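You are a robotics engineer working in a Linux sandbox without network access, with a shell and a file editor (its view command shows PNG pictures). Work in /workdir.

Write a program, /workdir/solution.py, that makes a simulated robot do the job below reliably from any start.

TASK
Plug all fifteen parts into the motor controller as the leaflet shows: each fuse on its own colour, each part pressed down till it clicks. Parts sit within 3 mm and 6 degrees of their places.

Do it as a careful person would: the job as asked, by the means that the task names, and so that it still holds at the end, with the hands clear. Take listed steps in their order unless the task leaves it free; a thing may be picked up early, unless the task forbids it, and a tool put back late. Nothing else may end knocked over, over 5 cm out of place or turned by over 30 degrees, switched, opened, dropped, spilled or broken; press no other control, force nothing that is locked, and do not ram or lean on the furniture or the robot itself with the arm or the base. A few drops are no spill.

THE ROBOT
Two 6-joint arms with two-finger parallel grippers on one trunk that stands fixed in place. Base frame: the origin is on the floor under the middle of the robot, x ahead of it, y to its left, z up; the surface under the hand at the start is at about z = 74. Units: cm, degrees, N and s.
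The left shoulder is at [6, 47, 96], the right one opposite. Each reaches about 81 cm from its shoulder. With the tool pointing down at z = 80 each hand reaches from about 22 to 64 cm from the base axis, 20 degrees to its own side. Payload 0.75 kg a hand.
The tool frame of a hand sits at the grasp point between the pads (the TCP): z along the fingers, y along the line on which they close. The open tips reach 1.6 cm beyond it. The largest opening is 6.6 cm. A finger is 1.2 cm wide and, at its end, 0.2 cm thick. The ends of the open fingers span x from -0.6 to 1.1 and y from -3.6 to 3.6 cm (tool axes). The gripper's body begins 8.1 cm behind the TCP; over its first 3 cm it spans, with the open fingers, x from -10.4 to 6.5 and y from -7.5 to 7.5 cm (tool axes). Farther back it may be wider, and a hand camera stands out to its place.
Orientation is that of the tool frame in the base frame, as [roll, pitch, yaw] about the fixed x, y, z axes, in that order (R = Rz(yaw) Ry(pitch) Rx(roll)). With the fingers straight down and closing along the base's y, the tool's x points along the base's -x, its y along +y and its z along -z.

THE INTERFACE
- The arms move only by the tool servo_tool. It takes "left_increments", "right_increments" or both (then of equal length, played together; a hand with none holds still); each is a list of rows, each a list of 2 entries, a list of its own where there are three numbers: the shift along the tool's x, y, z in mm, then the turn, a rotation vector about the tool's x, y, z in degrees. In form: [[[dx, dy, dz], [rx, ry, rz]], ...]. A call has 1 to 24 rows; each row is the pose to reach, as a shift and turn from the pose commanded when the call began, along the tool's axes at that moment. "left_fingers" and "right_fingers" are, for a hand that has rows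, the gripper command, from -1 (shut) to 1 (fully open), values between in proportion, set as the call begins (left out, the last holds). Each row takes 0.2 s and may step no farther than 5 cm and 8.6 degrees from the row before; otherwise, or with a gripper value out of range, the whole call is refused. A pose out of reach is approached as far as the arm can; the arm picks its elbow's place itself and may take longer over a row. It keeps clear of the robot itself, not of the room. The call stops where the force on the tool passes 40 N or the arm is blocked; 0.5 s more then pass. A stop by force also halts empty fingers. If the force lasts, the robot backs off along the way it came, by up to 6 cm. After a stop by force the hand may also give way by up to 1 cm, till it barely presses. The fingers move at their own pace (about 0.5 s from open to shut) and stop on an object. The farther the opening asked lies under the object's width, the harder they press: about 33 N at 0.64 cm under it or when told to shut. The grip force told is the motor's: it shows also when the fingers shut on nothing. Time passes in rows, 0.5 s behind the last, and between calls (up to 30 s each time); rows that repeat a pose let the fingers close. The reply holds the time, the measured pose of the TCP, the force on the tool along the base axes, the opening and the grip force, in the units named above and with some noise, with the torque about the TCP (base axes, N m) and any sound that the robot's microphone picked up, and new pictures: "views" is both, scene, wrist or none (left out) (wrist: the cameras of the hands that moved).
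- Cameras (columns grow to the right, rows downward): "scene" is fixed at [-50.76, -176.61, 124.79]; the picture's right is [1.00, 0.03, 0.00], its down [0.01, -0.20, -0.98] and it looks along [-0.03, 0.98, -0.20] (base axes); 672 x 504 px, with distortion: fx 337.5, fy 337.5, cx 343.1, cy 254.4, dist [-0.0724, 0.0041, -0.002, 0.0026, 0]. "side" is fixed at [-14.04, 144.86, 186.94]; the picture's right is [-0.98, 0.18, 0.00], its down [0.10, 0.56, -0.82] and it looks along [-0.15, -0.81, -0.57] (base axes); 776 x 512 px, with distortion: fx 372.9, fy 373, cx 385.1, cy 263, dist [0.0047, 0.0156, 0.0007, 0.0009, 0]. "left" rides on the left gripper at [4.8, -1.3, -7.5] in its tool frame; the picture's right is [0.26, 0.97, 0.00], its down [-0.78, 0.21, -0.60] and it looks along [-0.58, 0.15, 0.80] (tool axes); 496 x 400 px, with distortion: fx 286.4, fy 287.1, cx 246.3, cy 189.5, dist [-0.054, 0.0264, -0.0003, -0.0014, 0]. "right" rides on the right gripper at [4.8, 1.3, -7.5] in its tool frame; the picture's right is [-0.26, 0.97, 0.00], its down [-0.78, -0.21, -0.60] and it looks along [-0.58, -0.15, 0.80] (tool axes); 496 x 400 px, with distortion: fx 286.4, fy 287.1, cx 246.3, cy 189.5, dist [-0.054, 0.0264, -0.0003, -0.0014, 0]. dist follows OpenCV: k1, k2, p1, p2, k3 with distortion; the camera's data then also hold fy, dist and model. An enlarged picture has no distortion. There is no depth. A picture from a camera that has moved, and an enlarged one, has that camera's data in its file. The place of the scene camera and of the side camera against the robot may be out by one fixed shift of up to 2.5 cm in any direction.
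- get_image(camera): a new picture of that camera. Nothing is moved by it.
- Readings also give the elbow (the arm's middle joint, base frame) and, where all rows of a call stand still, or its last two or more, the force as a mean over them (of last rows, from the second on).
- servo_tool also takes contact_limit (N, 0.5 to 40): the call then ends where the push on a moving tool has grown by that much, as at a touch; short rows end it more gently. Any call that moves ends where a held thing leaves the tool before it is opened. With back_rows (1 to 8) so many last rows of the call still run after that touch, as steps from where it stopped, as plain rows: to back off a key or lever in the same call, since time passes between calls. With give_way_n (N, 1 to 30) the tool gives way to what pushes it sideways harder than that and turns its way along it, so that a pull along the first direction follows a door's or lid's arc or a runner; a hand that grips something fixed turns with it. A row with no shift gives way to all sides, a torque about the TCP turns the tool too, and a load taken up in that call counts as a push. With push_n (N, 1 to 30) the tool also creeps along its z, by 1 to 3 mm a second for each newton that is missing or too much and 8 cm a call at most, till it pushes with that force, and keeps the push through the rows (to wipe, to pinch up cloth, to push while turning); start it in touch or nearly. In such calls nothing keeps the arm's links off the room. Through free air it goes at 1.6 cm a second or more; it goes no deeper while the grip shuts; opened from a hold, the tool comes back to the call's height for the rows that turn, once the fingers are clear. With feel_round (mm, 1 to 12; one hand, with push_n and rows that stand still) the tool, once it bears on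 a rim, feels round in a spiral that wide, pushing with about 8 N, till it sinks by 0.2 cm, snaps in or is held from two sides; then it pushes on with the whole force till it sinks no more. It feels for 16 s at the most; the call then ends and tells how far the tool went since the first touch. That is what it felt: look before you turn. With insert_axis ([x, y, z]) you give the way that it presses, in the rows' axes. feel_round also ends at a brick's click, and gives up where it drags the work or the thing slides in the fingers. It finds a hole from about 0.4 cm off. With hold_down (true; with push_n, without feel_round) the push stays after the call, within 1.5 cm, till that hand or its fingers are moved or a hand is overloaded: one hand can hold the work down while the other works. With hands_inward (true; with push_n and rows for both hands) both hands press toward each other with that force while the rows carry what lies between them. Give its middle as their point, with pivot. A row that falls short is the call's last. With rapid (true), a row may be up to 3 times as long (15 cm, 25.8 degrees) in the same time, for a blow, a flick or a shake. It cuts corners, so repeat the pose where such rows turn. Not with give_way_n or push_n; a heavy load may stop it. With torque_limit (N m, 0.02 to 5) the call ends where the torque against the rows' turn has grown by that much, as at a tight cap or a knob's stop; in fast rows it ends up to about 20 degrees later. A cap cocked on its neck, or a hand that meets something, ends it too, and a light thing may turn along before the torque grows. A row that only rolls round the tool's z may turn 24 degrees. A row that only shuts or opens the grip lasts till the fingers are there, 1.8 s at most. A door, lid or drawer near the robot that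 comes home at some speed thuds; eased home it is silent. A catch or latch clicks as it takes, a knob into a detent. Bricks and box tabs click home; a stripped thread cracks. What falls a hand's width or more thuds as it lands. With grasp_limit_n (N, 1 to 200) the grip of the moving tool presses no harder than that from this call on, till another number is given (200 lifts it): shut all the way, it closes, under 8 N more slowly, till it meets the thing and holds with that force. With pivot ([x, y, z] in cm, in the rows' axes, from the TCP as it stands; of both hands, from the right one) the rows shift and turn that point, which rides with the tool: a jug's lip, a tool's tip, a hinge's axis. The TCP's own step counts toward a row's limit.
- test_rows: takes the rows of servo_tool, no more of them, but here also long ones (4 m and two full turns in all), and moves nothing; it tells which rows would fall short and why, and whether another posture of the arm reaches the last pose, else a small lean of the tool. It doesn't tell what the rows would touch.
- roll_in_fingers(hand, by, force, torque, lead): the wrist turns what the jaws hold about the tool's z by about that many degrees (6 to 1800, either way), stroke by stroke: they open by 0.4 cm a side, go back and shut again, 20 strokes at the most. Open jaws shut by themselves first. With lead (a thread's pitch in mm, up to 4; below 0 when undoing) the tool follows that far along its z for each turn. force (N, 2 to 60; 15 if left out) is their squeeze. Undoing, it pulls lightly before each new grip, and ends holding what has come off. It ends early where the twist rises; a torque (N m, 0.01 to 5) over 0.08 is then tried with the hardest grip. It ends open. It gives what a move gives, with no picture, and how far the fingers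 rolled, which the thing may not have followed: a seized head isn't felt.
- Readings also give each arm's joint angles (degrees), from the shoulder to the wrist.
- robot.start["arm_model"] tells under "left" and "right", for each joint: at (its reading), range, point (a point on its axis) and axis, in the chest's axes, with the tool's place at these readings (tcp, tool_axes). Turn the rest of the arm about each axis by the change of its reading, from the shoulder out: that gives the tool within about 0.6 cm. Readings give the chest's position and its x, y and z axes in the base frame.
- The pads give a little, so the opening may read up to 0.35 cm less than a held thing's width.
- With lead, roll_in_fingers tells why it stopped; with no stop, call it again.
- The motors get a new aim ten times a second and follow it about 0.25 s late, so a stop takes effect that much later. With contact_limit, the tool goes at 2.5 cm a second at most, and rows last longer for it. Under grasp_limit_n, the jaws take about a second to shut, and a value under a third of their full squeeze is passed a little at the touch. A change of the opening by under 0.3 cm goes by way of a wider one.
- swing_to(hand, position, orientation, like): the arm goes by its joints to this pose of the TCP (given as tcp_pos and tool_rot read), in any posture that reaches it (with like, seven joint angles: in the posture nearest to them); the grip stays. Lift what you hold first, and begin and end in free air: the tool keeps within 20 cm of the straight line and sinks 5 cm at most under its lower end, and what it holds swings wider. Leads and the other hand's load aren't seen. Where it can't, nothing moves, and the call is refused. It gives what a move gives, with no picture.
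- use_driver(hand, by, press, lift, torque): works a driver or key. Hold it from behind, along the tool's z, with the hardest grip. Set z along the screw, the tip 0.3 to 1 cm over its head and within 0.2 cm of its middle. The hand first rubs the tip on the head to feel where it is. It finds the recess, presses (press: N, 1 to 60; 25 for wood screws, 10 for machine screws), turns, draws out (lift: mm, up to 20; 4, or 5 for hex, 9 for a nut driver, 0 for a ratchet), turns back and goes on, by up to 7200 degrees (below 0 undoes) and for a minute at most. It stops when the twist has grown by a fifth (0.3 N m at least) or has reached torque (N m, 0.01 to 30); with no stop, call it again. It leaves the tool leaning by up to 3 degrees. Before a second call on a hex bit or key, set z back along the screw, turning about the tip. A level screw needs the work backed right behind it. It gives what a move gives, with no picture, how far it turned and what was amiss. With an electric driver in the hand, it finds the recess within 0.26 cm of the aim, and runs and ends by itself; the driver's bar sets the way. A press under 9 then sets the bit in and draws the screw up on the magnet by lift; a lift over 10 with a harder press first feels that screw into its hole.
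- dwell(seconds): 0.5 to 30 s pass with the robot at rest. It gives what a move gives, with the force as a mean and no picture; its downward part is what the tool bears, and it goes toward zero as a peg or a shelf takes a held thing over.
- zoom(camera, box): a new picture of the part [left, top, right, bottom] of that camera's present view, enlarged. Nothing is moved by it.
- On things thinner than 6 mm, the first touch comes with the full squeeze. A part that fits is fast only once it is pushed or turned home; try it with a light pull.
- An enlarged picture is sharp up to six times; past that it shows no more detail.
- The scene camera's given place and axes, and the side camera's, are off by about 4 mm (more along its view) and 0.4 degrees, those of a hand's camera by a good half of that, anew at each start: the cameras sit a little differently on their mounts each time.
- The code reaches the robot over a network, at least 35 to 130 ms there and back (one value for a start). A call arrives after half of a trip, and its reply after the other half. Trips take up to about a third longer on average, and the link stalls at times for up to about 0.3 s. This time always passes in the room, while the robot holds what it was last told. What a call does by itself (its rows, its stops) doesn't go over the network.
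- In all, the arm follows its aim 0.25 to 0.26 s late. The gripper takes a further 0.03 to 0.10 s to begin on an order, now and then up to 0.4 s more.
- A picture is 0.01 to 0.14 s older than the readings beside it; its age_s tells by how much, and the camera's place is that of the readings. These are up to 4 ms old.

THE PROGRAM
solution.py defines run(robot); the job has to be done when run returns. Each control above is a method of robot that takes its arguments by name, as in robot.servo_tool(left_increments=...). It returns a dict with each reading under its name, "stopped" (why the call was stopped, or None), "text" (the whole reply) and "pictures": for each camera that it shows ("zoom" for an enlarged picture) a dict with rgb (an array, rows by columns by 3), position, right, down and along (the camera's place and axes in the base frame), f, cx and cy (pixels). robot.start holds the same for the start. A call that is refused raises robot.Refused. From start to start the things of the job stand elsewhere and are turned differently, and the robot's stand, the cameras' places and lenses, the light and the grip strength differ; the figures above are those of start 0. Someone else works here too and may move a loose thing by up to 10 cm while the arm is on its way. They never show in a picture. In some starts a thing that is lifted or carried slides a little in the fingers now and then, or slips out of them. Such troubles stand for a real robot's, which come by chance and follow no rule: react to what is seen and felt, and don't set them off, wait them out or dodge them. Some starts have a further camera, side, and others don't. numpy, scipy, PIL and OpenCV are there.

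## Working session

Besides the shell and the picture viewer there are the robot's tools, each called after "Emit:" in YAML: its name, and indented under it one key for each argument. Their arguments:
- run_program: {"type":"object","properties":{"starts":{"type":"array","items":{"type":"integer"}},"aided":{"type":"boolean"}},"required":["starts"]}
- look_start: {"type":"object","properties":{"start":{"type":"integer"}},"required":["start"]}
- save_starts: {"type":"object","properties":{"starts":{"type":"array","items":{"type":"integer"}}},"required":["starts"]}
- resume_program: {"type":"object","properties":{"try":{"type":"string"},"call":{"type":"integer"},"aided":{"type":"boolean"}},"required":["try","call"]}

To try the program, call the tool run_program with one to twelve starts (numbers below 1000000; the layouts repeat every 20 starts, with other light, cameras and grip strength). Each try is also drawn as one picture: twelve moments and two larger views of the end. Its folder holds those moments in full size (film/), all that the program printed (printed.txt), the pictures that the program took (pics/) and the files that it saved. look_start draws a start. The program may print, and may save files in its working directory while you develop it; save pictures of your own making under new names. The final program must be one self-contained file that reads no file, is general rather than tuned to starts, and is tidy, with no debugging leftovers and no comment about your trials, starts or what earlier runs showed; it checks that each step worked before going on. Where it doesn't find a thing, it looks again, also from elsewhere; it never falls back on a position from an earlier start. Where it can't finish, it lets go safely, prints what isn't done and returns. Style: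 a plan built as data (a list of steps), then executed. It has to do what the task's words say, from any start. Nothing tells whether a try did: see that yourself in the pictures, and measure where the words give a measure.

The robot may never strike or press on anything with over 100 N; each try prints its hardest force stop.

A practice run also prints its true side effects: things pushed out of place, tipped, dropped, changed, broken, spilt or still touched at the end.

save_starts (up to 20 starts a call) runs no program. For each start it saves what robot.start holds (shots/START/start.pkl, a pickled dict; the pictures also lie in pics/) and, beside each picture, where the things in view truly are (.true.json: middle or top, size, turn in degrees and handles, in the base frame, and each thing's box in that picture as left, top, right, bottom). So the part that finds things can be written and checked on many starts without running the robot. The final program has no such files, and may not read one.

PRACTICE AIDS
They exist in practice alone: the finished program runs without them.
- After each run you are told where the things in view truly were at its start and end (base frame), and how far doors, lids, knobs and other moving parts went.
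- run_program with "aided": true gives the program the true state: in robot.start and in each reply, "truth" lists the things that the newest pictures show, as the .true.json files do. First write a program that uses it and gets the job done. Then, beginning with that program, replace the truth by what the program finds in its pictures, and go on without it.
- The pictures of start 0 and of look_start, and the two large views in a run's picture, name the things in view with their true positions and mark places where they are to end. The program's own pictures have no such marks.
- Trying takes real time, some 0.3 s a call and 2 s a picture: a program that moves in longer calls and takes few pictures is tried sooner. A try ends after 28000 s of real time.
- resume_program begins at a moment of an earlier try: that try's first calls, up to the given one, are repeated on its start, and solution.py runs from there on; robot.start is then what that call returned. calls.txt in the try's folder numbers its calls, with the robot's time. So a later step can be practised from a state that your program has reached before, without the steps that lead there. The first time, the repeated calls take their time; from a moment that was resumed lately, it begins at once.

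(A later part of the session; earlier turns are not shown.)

```bash
cd /workdir && cat src/g_work.py src/h_plan.py
```

```text
# ---------------------------------------------------------------------------
# Skills
# ---------------------------------------------------------------------------

TRAVEL_Z = 5.0
LIGHT_TOUCH = 2.5
IN_FINGERS = spread((0.3, 0.1, 0.3), (6, 10, 5))
SLIPS = [(0, 0), (0, 10), (0, -10), (7, 0), (-7, 0), (0, 22), (0, -22), (8, 12), (-8, 12), (8, -12), (-8, -12),
         (0, 38), (0, -38)]


class Worker:
    """Both hands at the bench."""

    def __init__(self, robot):
        self.link = Link(robot)
        self.hands = [Hand(self.link, side) for side in ("left", "right")]
        self.bench = Bench(self.hands)
        self.tries_with_grasp, self.troubled = 0, False

    def other(self, hand):
        return self.hands[hand is self.hands[0]]

    def holder(self):
        return next((hand for hand in self.hands if hand.part), None)

    # Moving about

    def lifted(self, hand, tool):
        """A pose raised until the hand and what it holds pass over everything."""
        points = hand_points(FULL_OPENING)[0]
        if hand.part:
            points = np.vstack([points, apply(hand.in_hand, hand.part.kind.shape.points)])
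        return shift(z=max(0, TRAVEL_Z - apply(tool, points)[:, 2].min())) @ tool

    def travel(self, hand, goal, opening=None):
        """Go up, across and down to a pose."""
        start = hand.tool()
        legs = [(self.lifted(hand, start), 10), (self.lifted(hand, goal), 18), (goal, 7)]
        legs = [leg for leg, (before, _) in zip(legs, [(start, 0)] + legs) if length(difference(leg[0], before)) > 0.01]
        hand.move(*(leg[0] for leg in legs), speed=[leg[1] for leg in legs], opening=opening)

    def stand_aside(self, hand):
        goal = self.bench.tray @ shift(-12, hand.sign * 26, 10) @ pointing(-hand.sign * 45, 20)
        if length(difference(goal, hand.tool())) > 2:
            self.travel(hand, goal)

    # Looking

    def register(self, hand, view):
        if not self.bench.register(hand, view):
            hand.calibration.loosen(0.5)
            if not self.bench.register(hand, view, 130):
                raise Trouble(f"the {self.side} camera does not see the kit where it was")
        return view

    def look(self, hand, at=None, zoom=1.0):
        return self.register(hand, hand.picture(at, zoom))

    def survey(self, at, zoom):
        """Two views of a place from different sides, by the hand on whose side it lies."""
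        hand, views = self.hands[int(at[1] < 0)], []
        self.bench.go_by_nearest(at)
        self.stand_aside(self.other(hand))
        x, y, _ = hand.outward(at)
        for distance, aside, highest in ((31, 25, 55), (27, -15, 42)):
            goals = [hand.viewpoint(at, distance, np.arctan2(y, x) / DEG + hand.sign * aside, elevation)
                     for elevation in range(highest, 20, -4)]
            self.travel(hand, min(goals, key=lambda goal: max(hand.strain(goal), 2)), FULL_OPENING)
            if zoom > 2:
                self.look(hand)
            views.append(self.look(hand, at, zoom * distance / 31))
        return views

    def free_hands(self):
        for hand in self.hands:
            hand.move(shift(38, hand.sign * 30, 100) @ DOWN, opening=FULL_OPENING)
            hand.synchronise()

    def find_kit(self, side):
        """Find the main board with one hand's camera, and learn from it how that arm truly moves."""
        hand = self.hands[side == "right"]
        hand.calibration = Calibration(hand.chain, np.eye(4))
        for x, y, z in ((43, 4, 100), (40, 0, 100), (46, 10, 100), (34, -4, 100), (36, 14, 106)):
            hand.move(shift(x, hand.sign * y, z) @ pointing(-hand.sign * 15, 12))
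            view = hand.picture()
            find_mount(hand, view)
            if first_calibration(hand, view):
                break
        else:
            raise Trouble("the main board is not to be seen")
        self.bench.register(hand, view, 12)
        for y, distance, azimuth, elevation in ((6, 27, 0, 50), (3, 21, 50, 32), (8, 19, 0, 30)):
            hand.move(hand.viewpoint([0, hand.sign * y, 0], distance, -hand.sign * azimuth, elevation))
            if not self.bench.register(hand, hand.picture(), 24):
                self.look(hand)
        self.stand_aside(hand)

    def find_parts(self):
        """Look over both pads, and then wherever else it takes."""
        for x, y, *_ in PADS[::-1]:
            views = self.survey(apply(self.bench.tray, [x - 1, y, 0]), 2.0)
            for kind in self.bench.missing():
                sighting = self.bench.find(kind, views)
                if sighting.merit > 0.25:
                    self.bench.parts.append(Part(kind, sighting.pose))
        for kind in self.bench.missing():
            self.search(kind)

    def search(self, kind):
        """Look for a part, first where it was last, then all over the kit and round it."""
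        places = [apply(self.bench.tray, [x, y, 0]) for x in (2, -12) for y in (-24, 24, -8, 8)]
        last = self.bench.last_places.get(kind)
        if last is not None:
            places = [last] + sorted(places, key=lambda place: length(place - last))
        for place in places:
            sighting = self.bench.find(kind, self.survey(place, 2.0), anyhow=True)
            if sighting.merit > 0:
                sighting = self.bench.find(kind, self.survey(apply(sighting.pose, kind.middle), 5.5), anyhow=True)
                if sighting.merit > 0.25:
                    self.bench.parts.append(Part(kind, sighting.pose, strayed=True))
                    return
        raise Trouble(f"a {kind.name} is nowhere to be seen")

    def inspect(self, hand):
        """Find with both cameras how the part sits in the hand. Gives how far its foot was from where it was thought."""
        kind, watcher = hand.part.kind, self.other(hand)
        if not hand.holds():
            raise Trouble(f"the {kind.name} has left the fingers")
        before = hand.held()
        at = apply(before, [0, 0, 0.3])
        views = [hand.picture(at, 1.6), watcher.picture(at, 4.5)]
        for each, view in zip((hand, watcher), views):
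            each.calibration.loosen(0.03)
            self.register(each, view)
        axes = hand.tool()[:3, :3]
        pivot = pose(axes, apply(hand.held(), kind.middle))
        best = self.bench.sight(kind, hand.held(), views, IN_FINGERS, axes=axes, reaches=(12, 6, 3))
        for roll, lean in SLIPS:
            if best.edges > 0.57:
                break
            guess = pivot @ turn("x", roll) @ turn("y", lean) @ inverse(pivot) @ hand.held()
            sighting = self.bench.sight(kind, guess, views, IN_FINGERS, axes=axes, reaches=(50, 12, 6, 3))
            if sighting.merit > best.merit + 0.02:
                best = sighting
        if best.edges < 0.4:
            raise Trouble(f"the {kind.name} sits wrongly in the fingers")
        hand.in_hand = inverse(hand.tool()) @ best.pose
        return length(difference(best.pose, before)[:3])

    # Handling

    def pick(self, grasp, part):
        hand, kind = grasp.hand, part.kind
        ground = self.bench.surface(part.middle())
        freedom = IN_FOAM if part.pose[2, 3] < ground - 0.4 else ON_SURFACE
        self.bench.go_by_nearest(part.middle())
        self.stand_aside(self.other(hand))
        self.travel(hand, shift(z=2.5) @ part.pose @ grasp.tool, grasp.width + FINGER_ROOM)
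        for zoom, height in ((1.0, 0.8), (1.2, 0)):
            view = self.look(hand, part.middle(), zoom)
            sighting = self.bench.sight(kind, part.pose, [view], freedom, part, reaches=(30, 10, 4))
            if sighting.merit < 0.15:
                self.bench.forget(part)
                raise Trouble(f"the {kind.name} is not where it was")
            part.pose = sighting.pose
            goal = part.pose @ grasp.tool
            lands = apply(goal, [[x, 0, TIP_Z] for x in TIP_X])[:, 2].min() < ground + 0.1
            hand.move(shift(z=height - 0.15 * lands) @ goal, speed=4)
        for _ in range(2):
            if np.all(np.abs(difference(goal, hand.tool())[:3]) < [0.2, 0.2, 0.25]):
                break
            hand.move(goal, speed=3)
        hand.press(1.5, 3, opening=0, grasp_limit_n=200)
        if abs(hand.reading("opening") - grasp.width) > 0.35:
            self.bench.forget(part)
            raise Trouble(f"the fingers did not take the {kind.name}")
        in_hand = inverse(hand.tool()) @ part.pose
        across = apply(in_hand, kind.shape.points)[:, 1]
        hand.part, hand.in_hand, part.pose = part, shift(y=-(across.min() + across.max()) / 2) @ in_hand, None
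        self.tries_with_grasp = 0
        self.pull_up(hand, 1.1)

    def pull_up(self, hand, height):
        """Draw the part straight up. Pins that bind get a harder pull."""
        goal = shift(z=height) @ hand.tool()
        for force in (3, 8, 13, 7, 17, 21):
            hand.move(goal, speed=2, force=force * UP)
            if hand.tool()[2, 3] > goal[2, 3] - 0.2:
                break
        else:
            raise Trouble(f"the {hand.part.kind.name} is stuck")
        for each in self.hands:
            each.calibration.loosen(0.05)

    def bring(self, hand, place):
        """Take the part to above a place, where the other hand's camera sees it too."""
        watcher = self.other(hand)
        self.bench.go_by(BOARD)
        self.stand_aside(watcher)
        self.travel(hand, shift(z=1.4) @ place @ inverse(hand.in_hand))
        self.travel(watcher, watcher.viewpoint(apply(place, UP / 2), 25, -watcher.sign * 68, 28), FULL_OPENING)
        self.look(watcher, place[:3, 3], 2.0)
        self.inspect(hand)

    def hover(self, hand, place):
        """Hold the part just above a place and a little short of it, till the pictures agree with the readings."""
        for _ in range(4):
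            hand.carry(shift(*(0.55 * UP - 0.15 * hand.outward(place[:3, 3]))) @ place, speed=3)
            if self.inspect(hand) < 0.2:
                break

    def let_go(self, hand):
        """Take the load off the part, ease the grip, open and rise."""
        part = hand.part
        hand.press(-2)
        hand.press(-2, 1, grasp_limit_n=1)
        part.pose, hand.part, hand.in_hand = hand.held(), None, None
        hand.press(-2, opening=hand.reading("opening") + FINGER_ROOM)
        hand.move(shift(z=2.5) @ hand.tool(), speed=5)

    def release(self, hand):
        """Let go of the part and see how it stands."""
        part = hand.part
        self.let_go(hand)
        for each in self.hands:
            each.calibration.loosen(0.05)
        views = [self.look(hand, part.middle(), 1.6), self.look(self.other(hand), part.middle(), 4.5)]
        sighting = max((self.bench.sight(part.kind, part.pose, views, spread(0.3, 4), part, reaches=(reach, 10, 4))
                        for reach in (14, 40)), key=lambda each: each.merit)
        if sighting.merit > 0.1:
            part.pose = sighting.pose
        elif not part.socket:
            self.bench.forget(part)
            raise Trouble(f"the {part.kind.name} did not stay as it was put")

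    def set_down(self, hand, place):
        self.bring(hand, place)
        self.hover(hand, place)
        hand.carry(shift(z=-0.15) @ place, speed=1.5)
        self.release(hand)

    def insert(self, hand, socket, seat):
        part = hand.part
        mouth = shift(z=part.kind.depth) @ seat
        self.tries_with_grasp += 1
        self.bring(hand, mouth)
        for _ in range(5):
            self.hover(hand, mouth)
            clicks = self.link.clicks
            try:
                if self.enter(hand, mouth):
                    self.press_home(hand, seat, clicks)
            finally:
                if self.link.clicks > clicks and length(difference(seat, hand.held())[:3]) < 0.6:
                    part.socket = socket
            if part.socket:
                return self.release(hand)
            hand.press(0, 1)
            self.pull_up(hand, mouth[2, 3] + 0.4 - hand.held()[2, 3])
        raise Trouble(f"the {part.kind.name} does not go into {socket.name}")

    def enter(self, hand, mouth):
        """Land the part lightly on its socket and stroke it across the slot. Tells whether it has dropped in."""
        hand.carry(shift(*(-0.1 * UP - 0.06 * hand.outward(mouth[:3, 3]))) @ mouth, speed=1.5)
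        if length(difference(mouth, hand.held())[:2]) > 0.28:
            return False
        stroke, push, rows = np.zeros(3), np.zeros(3), 1
        for _ in range(5):
            hand.slide(stroke, push - LIGHT_TOUCH * UP, rows)
            self.inspect(hand)
            way = difference(mouth, hand.held())[:3]
            off, sunk = length(way[:2]), way[2]
            if sunk > 0.25 or off > 0.32:
                return off < 0.2
            if sunk > 0.08 and off < 0.1:
                break
            along = unit(way * [1, 1, 0])
            stroke, push, rows = (off + 0.06) * along, 1.5 * along, 3
        return off < 0.12

    def press_home(self, hand, seat, clicks):
        """Press harder and harder while the part stays straight, till it clicks."""
        for force in (8, 13, 18, 22, 26, 30):
            hand.press(force)
            self.inspect(hand)
            if self.link.clicks > clicks:
                hand.press(force + 4)
                self.inspect(hand)
                return
            way = difference(seat, hand.held())
            if length(way[:2]) > 0.2 or length(way[3:]) > 10 * DEG:
                return

    def plug_in(self, name):
        socket = SOCKETS[name]
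        for _ in range(5):
            if any(part.socket is socket for part in self.bench.parts):
                return
            hand = self.holder()
            if hand:
                move = next_move(self.bench, hand.part, [(0, Hold(hand))], socket, self.tries_with_grasp < 2)
            else:
                for kind in self.bench.missing():
                    self.search(kind)
                part = max((part for part in self.bench.parts if part.kind is socket.kind and not part.socket),
                           key=lambda part: (self.bench.surface(part.middle()) != PAD_Z, part.pose[1, 3]))
                move = next_move(self.bench, part, grasps_at(self.hands, part.kind, part.pose), socket)
                self.pick(move.grasp, part)
            if move.plugging:
                self.insert(move.grasp.hand, socket, move.place)
            else:
                self.set_down(move.grasp.hand, move.place)
        raise Trouble(f"{name} is still empty")

    def recover(self):
        """After a trouble: get both hands into free air, and see where the board is."""
        for hand in self.hands:
            if hand.part and not hand.holds():
                hand.part.pose = hand.held()
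                self.bench.forget(hand.part)
                hand.part = hand.in_hand = None
            if hand.part and hand.part.socket:
                self.let_go(hand)
            elif hand.part:
                self.pull_up(hand, 1.5)
            else:
                hand.press(-2, opening=hand.reading("opening") + 1)
            hand.move(self.lifted(hand, hand.tool()), speed=6)
            hand.synchronise()
        if self.bench.landmark:
            hand = self.other(self.holder())
            self.bench.go_by(BOARD)
            self.stand_aside(self.other(hand))
            self.travel(hand, hand.viewpoint(self.bench.tray[:3, 3], 38, -hand.sign * 35, 45), FULL_OPENING)
            self.bench.follow_board(hand.picture())

    def check(self):
        """See that every part is still in its socket."""
        for y in (-6, 6):
            views = self.survey(np.array([0.0, y, 0]), 2.0)
            for part in [part for part in self.bench.parts if part.socket and part.socket.y * y > 0]:
                sighting = self.bench.sight(part.kind, part.pose, views, spread(0.1, 1), part)
                if sighting.merit < 0 or length(difference(sighting.pose, part.socket.seat)[:3]) > 0.3:
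                    raise Trouble(f"the {part.kind.name} does not look home in {part.socket.name}")

    def withdraw(self):
        """Put down what is still held, and take both hands clear."""
        hand = self.holder()
        if hand:
            self.stand_aside(self.other(hand))
            attitude = pose((pointing(-hand.sign * 30, 25) @ hand.in_hand)[:3, :3])
            place = self.bench.resting(hand.part.kind, self.bench.free_spot(hand.part), attitude)
            self.travel(hand, place @ inverse(hand.in_hand))
            self.let_go(hand)
        if self.bench.landmark:
            for hand in self.hands:
                self.stand_aside(hand)


# ---------------------------------------------------------------------------
# The plan
# ---------------------------------------------------------------------------

@dataclass
class Step:
    what: str
    skill: object
    arguments: tuple = ()
    tries: int = 2


PLAN = ([Step("raise the hands", Worker.free_hands)]
        + [Step(f"find the board with the {side} hand", Worker.find_kit, (side,)) for side in ("left", "right")]
        + [Step("find the parts", Worker.find_parts)]
        + [Step(f"plug a {socket.kind.name} into {name}", Worker.plug_in, (name,), 10) for name, socket in SOCKETS.items()]
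        + [Step("check the board", Worker.check)])
LAST_STEP = Step("take the hands clear", Worker.withdraw, tries=3)


def attempt(worker, step):
    """Carry out a step, recovering from troubles. Tells whether it worked."""
    for _ in range(step.tries):
        try:
            if worker.troubled:
                worker.recover()
                worker.troubled = False
            step.skill(worker, *step.arguments)
            return True
        except Trouble as trouble:
            print(f"While trying to {step.what}: {trouble}")
            worker.troubled = True
    return False


def run(robot):
    worker, steps = Worker(robot), list(PLAN)
    while steps and attempt(worker, steps[0]):
        steps.pop(0)
    if not attempt(worker, LAST_STEP):
        steps.append(LAST_STEP)
    print("Not done: " + "; ".join(step.what for step in steps) if steps else "All fifteen parts have clicked home.")
```

```bash
cd /workdir && cat src/d_hand.py src/f_grasps.py
```

```text
# ---------------------------------------------------------------------------
# The arms
# ---------------------------------------------------------------------------

DOWN = pose(np.diag([-1.0, 1.0, -1.0]))
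FULL_OPENING = 6.6
MOST_ROWS, ROW_SECONDS = 24, 0.2

# How the soft joints trail their aims. A joint's lever is how far the tool rises per radian.
SAG_PER_LEVER = np.array([0, 2.13, 1.37, 2.2, 0.76, 0]) * DEG / 100
DEAD_BAND = np.array([0.15, 0.23, 0, 0.19, 0.21, 0.2]) * DEG
DEAD_BAND_PER_LEVER = np.array([0, 1.16, 1.37, 0, 0, 0]) * DEG / 100
GIVE_PER_TORQUE = np.array([0.25, 0.235, 0.147, 0.59, 0.59, 1]) * DEG / 100


class Trouble(Exception):
    """A step did not work."""


def pointing(yaw, tilt):
    """The tool's attitude, leaning from straight down toward the direction yaw."""
    return turn("z", yaw) @ turn("y", -tilt) @ DOWN


def between(start, end, share):
    return moved(start, difference(end, start) * share)


def shares(start, end, cm, degrees):
    """Where to divide the way between two poses, so that no step is longer than this."""
    way = difference(end, start)
    count = int(max(length(way[:3]) / cm, length(way[3:]) / (degrees * DEG))) + 1
    return np.arange(1, count + 1) / count


class Link:
    """The robot, its newest readings, and the count of clicks that it has heard."""

    def __init__(self, robot):
        self.robot, self.readings, self.clicks = robot, dict(robot.start), 0

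    def call(self, name, **arguments):
        try:
            reply = getattr(self.robot, name)(**arguments)
        except self.robot.Refused as refusal:
            raise Trouble(f"{name} was refused: {refusal}") from refusal
        self.readings.update(reply)
        self.clicks += any(sound in str(reply.get("heard")) for sound in ("snap", "click"))
        return reply


class Chain:
    """The six joints of an arm, as the motors read them. At zero readings the arm points straight up."""

    def __init__(self, start, side):
        model = start["arm_model"][side]
        chest = shift(*start["chest position"])
        self.used = [i for i, (low, high) in enumerate(model["range"]) if high > low]
        self.range = np.radians(model["range"])[self.used]
        self.points = apply(chest, model["point"])[self.used]
        self.axes = unit(np.array(model["axis"])[self.used])
        self.tool = chest @ shift(*model["tcp"])
        tool, axes, self.points = self._joints(-np.radians(model["at"])[self.used])
        self.tool, self.axes = shift(*tool[:3, 3]), np.round(axes)
        self.shoulder, elbow, wrist = self.points[[1, 2, 4]]
        self.upper, self.fore, self.hand = length([elbow - self.shoulder, wrist - elbow, tool[:3, 3] - wrist])
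        self.crook = np.arcsin((elbow - self.shoulder)[0] / self.upper)

    def _joints(self, angles):
        frame, axes, points = np.eye(4), [], []
        for axis, point, angle in zip(self.axes, self.points, angles):
            axes.append(frame[:3, :3] @ axis)
            points.append(apply(frame, point))
            rotation = turn_matrix(axis * angle)
            frame = frame @ pose(rotation, point - rotation @ point)
        return frame @ self.tool, np.array(axes), np.array(points)

    def forward(self, angles):
        return self._joints(angles)[0]

    def slopes(self, angles):
        """The tool's twist for each joint's turn."""
        tool, axes, points = self._joints(angles)
        return np.c_[np.cross(axes, tool[:3, 3] - points), axes].T

    def backward(self, goal):
        """The joint angles for a pose, with the elbow up; stretched if the pose is too far."""
        wrist = apply(goal, [0, 0, -self.hand]) - self.shoulder
        bend = np.arccos(np.clip((wrist @ wrist - self.upper ** 2 - self.fore ** 2) / (2 * self.upper * self.fore), -1, 1))
        lean = np.arctan2(length(wrist[:2]), wrist[2]) - np.arctan2(np.sin(bend), self.upper / self.fore + np.cos(bend))
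        bearing = np.arctan2(wrist[1], wrist[0])
        rest = turn("y", -(lean + bend) / DEG) @ turn("z", -bearing / DEG) @ goal
        return self.axes.sum(1) * [bearing, lean - self.crook, bend + self.crook, np.arctan2(rest[1, 2], rest[0, 2]),
                                   np.arccos(np.clip(rest[2, 2], -1, 1)), np.arctan2(rest[2, 1], -rest[2, 0])]


class Calibration:
    """A Kalman filter for where the tool truly is, in the board's frame, at given joint angles.

    Its state: the joints' offsets and gains, the place of the arm's foot, and a rest that holds locally.
    """

    MIDDLE = np.array([0, 0.8, 1.1, 0, 0.7, 0])
    REST = spread(0.12, 0.3)

    def __init__(self, chain, board):
        self.chain, self.base = chain, inverse(board)
        self.state = np.zeros(24)
        self.covariance = np.diag(np.r_[(np.array([1, 1.5, 2, 3.5, 3.5, 3.5]) * DEG) ** 2, np.full(6, 0.012 ** 2),
                                        np.diag(spread((4, 4, 1), (0.4, 0.4, 6))), np.diag(self.REST)])
        self.last_seen = np.zeros(6)

    def tool(self, angles, state=None):
        offsets, gains, foot, rest = np.reshape(self.state if state is None else state, (4, 6))
        frame = self.chain.forward(angles + offsets + gains * (angles - self.MIDDLE))
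        return from_twist(foot) @ self.base @ frame @ from_twist(rest)

    def angles(self, goal):
        """The readings at which the tool is at a goal."""
        offsets, gains, foot, rest = np.reshape(self.state, (4, 6))
        angles = self.chain.backward(inverse(from_twist(foot) @ self.base) @ goal @ inverse(from_twist(rest)))
        return (angles - offsets + gains * self.MIDDLE) / (1 + gains)

    def _slopes(self, angles):
        undo = inverse(self.tool(angles))
        return np.array([to_twist(undo @ self.tool(angles, self.state + step)) for step in np.eye(24) * 1e-4]).T / 1e-4

    def predict(self, angles):
        """Let the local rest fade with the way gone. Gives the covariance of the tool's pose, in its axes."""
        keep = 0.9 * np.exp(-length(angles - self.last_seen) / 0.5)
        fading = np.r_[np.ones(18), np.full(6, keep)]
        self.state, self.last_seen = self.state * fading, angles
        self.covariance = self.covariance * np.outer(fading, fading)
        self.covariance[18:, 18:] += (1 - keep ** 2) * self.REST
        slopes = self._slopes(angles)
        return slopes @ self.covariance @ slopes.T

    def loosen(self, cm):
        """Allow for the kit having slid on the table."""
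        self.covariance[12:18, 12:18] += spread((cm, cm, 0), (0, 0, 2 * cm))

    def reframe(self, change):
        foot = from_twist(self.state[12:18])
        self.base = inverse(foot) @ change @ foot @ self.base

    def update(self, angles, seen, covariance):
        slopes = self._slopes(angles)
        expected = slopes @ self.covariance @ slopes.T
        gain = self.covariance @ slopes.T @ np.linalg.inv(expected)
        for _ in range(3):
            self.state = self.state + gain @ to_twist(inverse(self.tool(angles)) @ seen)
        self.covariance = self.covariance - gain @ (expected - covariance) @ gain.T


class Hand:
    """An arm with its gripper and camera. Its poses are in the board's frame."""

    def __init__(self, link, side):
        self.link, self.side = link, side
        self.sign = 1 if side == "left" else -1
        self.chain = Chain(link.robot.start, side)
        self.calibration = Calibration(self.chain, np.eye(4))
        self.lens = link.robot.start["pictures"][side]
        axes = Rotation.from_matrix(np.transpose([self.lens[key] for key in ("right", "down", "along")]))
        self.mount = inverse(self.read_pose()) @ pose(axes.as_matrix(), self.lens["position"])
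        self.command = self.read_pose()
        self.part = self.in_hand = None

    def reading(self, name):
        return self.link.readings[f"{self.side}_{name}"]

    def read_pose(self):
        attitude = Rotation.from_euler("xyz", self.reading("tool_rot"), degrees=True)
        return pose(attitude.as_matrix(), self.reading("tcp_pos"))

    def angles(self):
        """The joint angles, refined by the tool's position, which reads finer."""
        angles = np.radians(self.reading("joint angles"))[self.chain.used]
        miss = self.reading("tcp_pos") - self.chain.forward(angles)[:3, 3]
        return angles + np.linalg.pinv(self.chain.slopes(angles)[:3]) @ miss

    def tool(self):
        return self.calibration.tool(self.angles())

    def holds(self):
        return self.reading("opening") > 0.2

    def held(self):
        return self.tool() @ self.in_hand

    def fingers(self):
        opening, tool = self.reading("opening"), self.tool()
        return [(fingertips(opening), tool), (knuckles(opening), tool)]

    def reaches(self, tool):
        angles = self.calibration.angles(tool)
        return angles[2] > 24 * DEG and np.array_equal(angles, np.clip(angles, *self.chain.range.T))

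    def strain(self, tool):
        """How awkward a pose is for the arm; infinite if it cannot work there."""
        _, shoulder, elbow, roll, wrist, twist = self.calibration.angles(tool) / DEG
        if shoulder > 68 or elbow < 30 or not 12 < wrist < 120 or abs(roll) > 130 or abs(twist) > 168:
            return np.inf
        return sum(max(excess, 0) ** 2 for excess in ((shoulder - 54) / 6, (60 - elbow) / 11, (30 - wrist) / 10))

    def viewpoint(self, target, distance, azimuth, elevation):
        """The tool's pose at which the camera faces a point."""
        attitude = pointing(azimuth - self.sign * 14.5, 53 - elevation)
        return shift(*(target - apply(attitude @ self.mount, [0, 0, distance]))) @ attitude

    def picture(self, at=None, zoom=1.0):
        """A view of the hand's camera, enlarged round a point."""
        camera = self.tool() @ self.mount
        size = np.array(self.lens["rgb"].shape[1::-1])
        half = size / zoom / 2
        middle = half if at is None else np.clip(View(self.lens, camera).project(at), half, size - half)
        box = [int(round(edge)) for edge in np.r_[middle - half, middle + half]]
        return View(self.link.call("zoom", camera=self.side, box=box)["pictures"]["zoom"], camera)

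    def synchronise(self):
        """In free air: make the commanded pose, from which all rows count, a known one."""
        goal = shift(z=1) @ self.read_pose()
        self.link.call("swing_to", hand=self.side, position=goal[:3, 3].tolist(), orientation=self.reading("tool_rot"))
        self.command = goal

    def outward(self, point):
        """The level direction from the shoulder to a point."""
        return unit((point - apply(self.calibration.base, self.chain.shoulder)) * [1, 1, 0])

    def _aim(self, angles, sides=0.0, force=(0, 0, 0)):
        """The command that brings the joints to these angles from these sides, and pushes with a force."""
        slopes = self.chain.slopes(angles)[:3]
        torques = (self.read_pose() @ inverse(self.tool()))[:3, :3] @ force @ slopes
        aim = (angles + slopes[2] * SAG_PER_LEVER + torques * GIVE_PER_TORQUE
               + sides * (DEAD_BAND + np.abs(slopes[2]) * DEAD_BAND_PER_LEVER))
        return self.chain.forward(np.clip(aim, *(self.chain.range + [0.6 * DEG, -0.6 * DEG]).T))

    def _send(self, aims, opening=None, **options):
        rows = [between(start, end, share) for start, end in zip([self.command] + aims, aims)
                for share in shares(start, end, 4.9, 8.4)]
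        if opening is not None:
            options[self.side + "_fingers"] = float(np.clip(2 * opening / FULL_OPENING - 1, -1, 1))
        for first in range(0, len(rows), MOST_ROWS):
            batch = rows[first:first + MOST_ROWS]
            twists = [to_twist(inverse(self.command) @ row) for row in batch]
            options[self.side + "_increments"] = [[(t[:3] * 10).tolist(), (t[3:] / DEG).tolist()] for t in twists]
            reply = self.link.call("servo_tool", **options)
            if reply["stopped"] or "out of reach" in reply["text"]:
                self.command = self.read_pose()
                raise Trouble(reply["stopped"] or f"the {self.side} hand cannot reach there")
            self.command = batch[-1]

    def move(self, *goals, speed=16.0, opening=None, force=(0, 0, 0)):
        """Go through poses on straight lines (cm/s), taking up the joints' dead bands first."""
        if not all(self.reaches(goal) for goal in goals):
            raise Trouble(f"the {self.side} hand cannot reach there")
        aims, angles = [], self.angles()
        for goal, pace in zip(goals, np.broadcast_to(speed, len(goals))):
            start, end = angles, self.calibration.angles(goal)
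            first, last = self.chain.forward(start), self.chain.forward(end)
            stages = shares(first, last, pace * ROW_SECONDS, 7)
            for share in stages:
                attitude = self.chain.forward(start + share * (end - start))[:3, :3]
                ahead = self.chain.backward(pose(attitude, between(first, last, share)[:3, 3]))
                sides = np.clip((ahead - angles) * len(stages) / (0.1 * DEG), -1, 1)
                if share == stages[0]:
                    aims.append(self._aim(angles, sides))
                aims.append(self._aim(ahead, sides, force))
                angles = ahead
        self._send(aims, opening)

    def carry(self, *goals, **options):
        """Move the held part through poses."""
        self.move(*(goal @ inverse(self.in_hand) for goal in goals), **options)

    def slide(self, way, force, rows=3):
        """Go a short way while pushing with a force, the shoulder always ready to sink."""
        start = self.angles()
        change = self.calibration.angles(shift(*way) @ self.tool()) - start
        sides = np.clip(change / (0.1 * DEG), -1, 1)
        sides[1] = 1
        self._send([self._aim(start + change * row / rows, sides, force) for row in range(rows + 1)])

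    def press(self, force, rows=2, **options):
        """Stay in place and bear down with a force (N)."""
        self._send([self._aim(self.angles(), force=-force * UP)] * rows, **options)


# ---------------------------------------------------------------------------
# Grasps
# ---------------------------------------------------------------------------

TIP_Z, TIP_X = 1.6, (-0.11, 0.89)
FINGER_ROOM = 1.6
STEEPEST = 57
DETOUR, DEAD_END = 8, 100


def hand_points(opening):
    """Points on the hand's outside, in the tool frame, and the gap that each has to keep."""
    fingers = [(x, side * (opening / 2 + y), TIP_Z - 6 * s) for s in np.linspace(0, 1, 13) for side in (1, -1)
               for x in np.linspace(TIP_X[0] - 2.1 * s, TIP_X[1] + 1.5 * s, 4) for y in (0.55 * s, 0.15 + 2.5 * s)]
    camera = [(x, y, z) for x, z in ((2.9, -4.8), (5.8, -6.8)) for y in np.linspace(-3, 3, 7)]
    body = [(x, y, -8.1) for x in np.linspace(-10.4, 6.5, 12) for y in np.linspace(-7.5, 7.5, 13)]
    points = np.array(fingers + camera + body)
    return points, np.minimum(0.1 * (TIP_Z - points[:, 2]), 0.6) - 0.05


class Grasp:
    """A way for a hand to hold a part: across a direction, with the tool leaning by an angle from the part's top."""

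    def __init__(self, hand, kind, yaw, tilt):
        self.hand, self.kind, self.yaw, self.tilt = hand, kind, yaw, tilt
        self.flat = yaw % 90 == 0
        self.tool = shift(*kind.middle) @ pointing(yaw, tilt) @ shift(-np.mean(TIP_X), 0, -1)

    @property
    def width(self):
        return np.ptp(self.kind.shape.points @ self.tool[:3, 1])

    def cost(self, place):
        """How awkward this grasp is with the part at a place; infinite if it is impossible."""
        tool = place @ self.tool
        lean = np.arccos(np.clip(-tool[2, 2], -1, 1)) / DEG
        if lean > STEEPEST or abs(tool[2, 1]) > 0.6:
            return np.inf
        unusual = 2 * self.kind.body[0] * abs(np.sin(self.yaw * DEG))
        return (((lean - 25) / 18) ** 2 + 20 * tool[2, 1] ** 2 + 2 * (tool[2, 0] > 0) + unusual
                + max(self.hand.strain(tool), self.hand.strain(shift(z=3) @ tool)))

    def fit(self, bench, places, plugging):
        """Slide the fingers to where they hold most of the part. Tells whether they hold enough of it."""
        size_x, size_y, low, high = self.kind.body
        half = self.flat * (size_y if self.yaw % 180 else size_x) / 2
        along, up = (grid.ravel() for grid in np.meshgrid(np.linspace(-1, 1, 21), np.linspace(low, high, 7)))
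        attitude = pointing(self.yaw, self.tilt)
        contacts = apply(inverse(attitude) @ turn("z", self.yaw), np.c_[along * half, 0 * along, up])
        steps = np.arange(-1.5, 1.51, 0.05)
        slides = np.stack(np.meshgrid(steps, [0], steps), -1).reshape(-1, 3) + (inverse(attitude) @ self.tool)[:3, 3]
        x, _, z = np.moveaxis(contacts - slides[:, None], -1, 0)
        within = np.minimum(0.55 - np.abs(x - np.mean(TIP_X)), np.minimum(z, TIP_Z - z))
        overlap = np.clip(0.5 + within / 0.3, 0, 1) @ (1 - 0.3 * along ** 2) / len(along)
        floors = [(place, bench.surface(apply(place, self.kind.middle))) for place in places]
        if plugging:
            floors.append((np.eye(4), self.kind.floor if self.yaw % 180 != 90 else max(self.kind.floor, low)))
        for frame, floor in floors:
            for corner in TIP_X:
                overlap[apply(frame @ attitude, slides + [corner, 0, TIP_Z])[:, 2] < floor - 0.02] = 0
        self.tool = attitude @ shift(*slides[np.argmax(overlap)])
        return overlap.max() > 0.15

    def clear(self, bench, part, place, slack=0.0):
        points, needs = hand_points(self.width + FINGER_ROOM)
        return np.all(bench.gaps(apply(place @ self.tool, points), part) > needs - slack)

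    def works(self, bench, part, start, goal, plugging):
        return (self.fit(bench, [start] if plugging else [start, goal], plugging)
                and self.clear(bench, part, start) and self.clear(bench, part, goal))


class Hold(Grasp):
    """The grasp that a hand has on its part now."""

    def __init__(self, hand):
        super().__init__(hand, hand.part.kind, 0, 0)
        self.tool = inverse(hand.in_hand)

    def works(self, bench, part, start, goal, plugging):
        return self.clear(bench, part, goal, 0.4)


@dataclass
class Move:
    """A grasp, and the place to which it takes a part."""
    cost: float = np.inf
    grasp: Grasp = None
    place: np.ndarray = None
    plugging: bool = False


def cheapest(moves):
    return min(moves, key=lambda move: move.cost)


def grasps_at(hands, kind, place):
    """The grasps that are possible with the part at a place, each with its cost."""
    grasps = [Grasp(hand, kind, hold + flip, tilt) for hand in hands for hold in kind.holds for flip in (0, 180)
              for tilt in range(-175, 181, 5)
              if (place @ pointing(hold + flip, tilt))[2, 2] < -np.cos(STEEPEST * DEG)]
    costs = [grasp.cost(place) for grasp in grasps]
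    return [(cost, grasp) for cost, grasp in zip(costs, grasps) if cost < np.inf]


def best_move(bench, part, start, options, goal, plugging):
    """Of the grasps at a start, the best that also works at a goal."""
    moves = [Move(cost + grasp.cost(goal), copy(grasp), goal, plugging) for cost, grasp in options]
    for move in sorted(moves, key=lambda move: move.cost):
        if move.cost < np.inf and move.grasp.works(bench, part, start, goal, plugging):
            return move
    return Move()


def plugging_move(bench, part, start, options, socket):
    """A part goes in the way round that it was packed, unless that is no longer known."""
    twins = (0, 180) if part.strayed and 180 in part.kind.twins else (0,)
    return cheapest(best_move(bench, part, start, options, socket.seat @ turn("z", twin), True) for twin in twins)


def parking_move(bench, part, options, socket):
    """The best way to put a part down for a new grasp; failing that, to get it nearer to upright."""
    kind, spot, moves = part.kind, bench.free_spot(part), []
    for attitude in kind.rests:
        for yaw in range(0, 360, 30):
            place = bench.resting(kind, spot, turn("z", yaw) @ attitude)
            move = best_move(bench, part, part.pose, options, place, False)
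            if move.grasp:
                onward = plugging_move(bench, part, place, grasps_at(bench.hands, kind, place), socket)
                move.cost += DETOUR + min(onward.cost, DEAD_END * (2 - attitude[2, 2]))
            moves.append(move)
        if cheapest(moves).cost < DEAD_END:
            break
    return cheapest(moves)


def next_move(bench, part, options, socket, may_plug=True):
    """How to take a part, and where to: its socket, or a spot from which it can get there better."""
    move = plugging_move(bench, part, part.pose, options, socket) if may_plug else Move()
    if move.cost > DETOUR:
        move = cheapest([move, parking_move(bench, part, options, socket)])
    if not move.grasp:
        raise Trouble(f"there is no way to move the {part.kind.name}")
    return move
```

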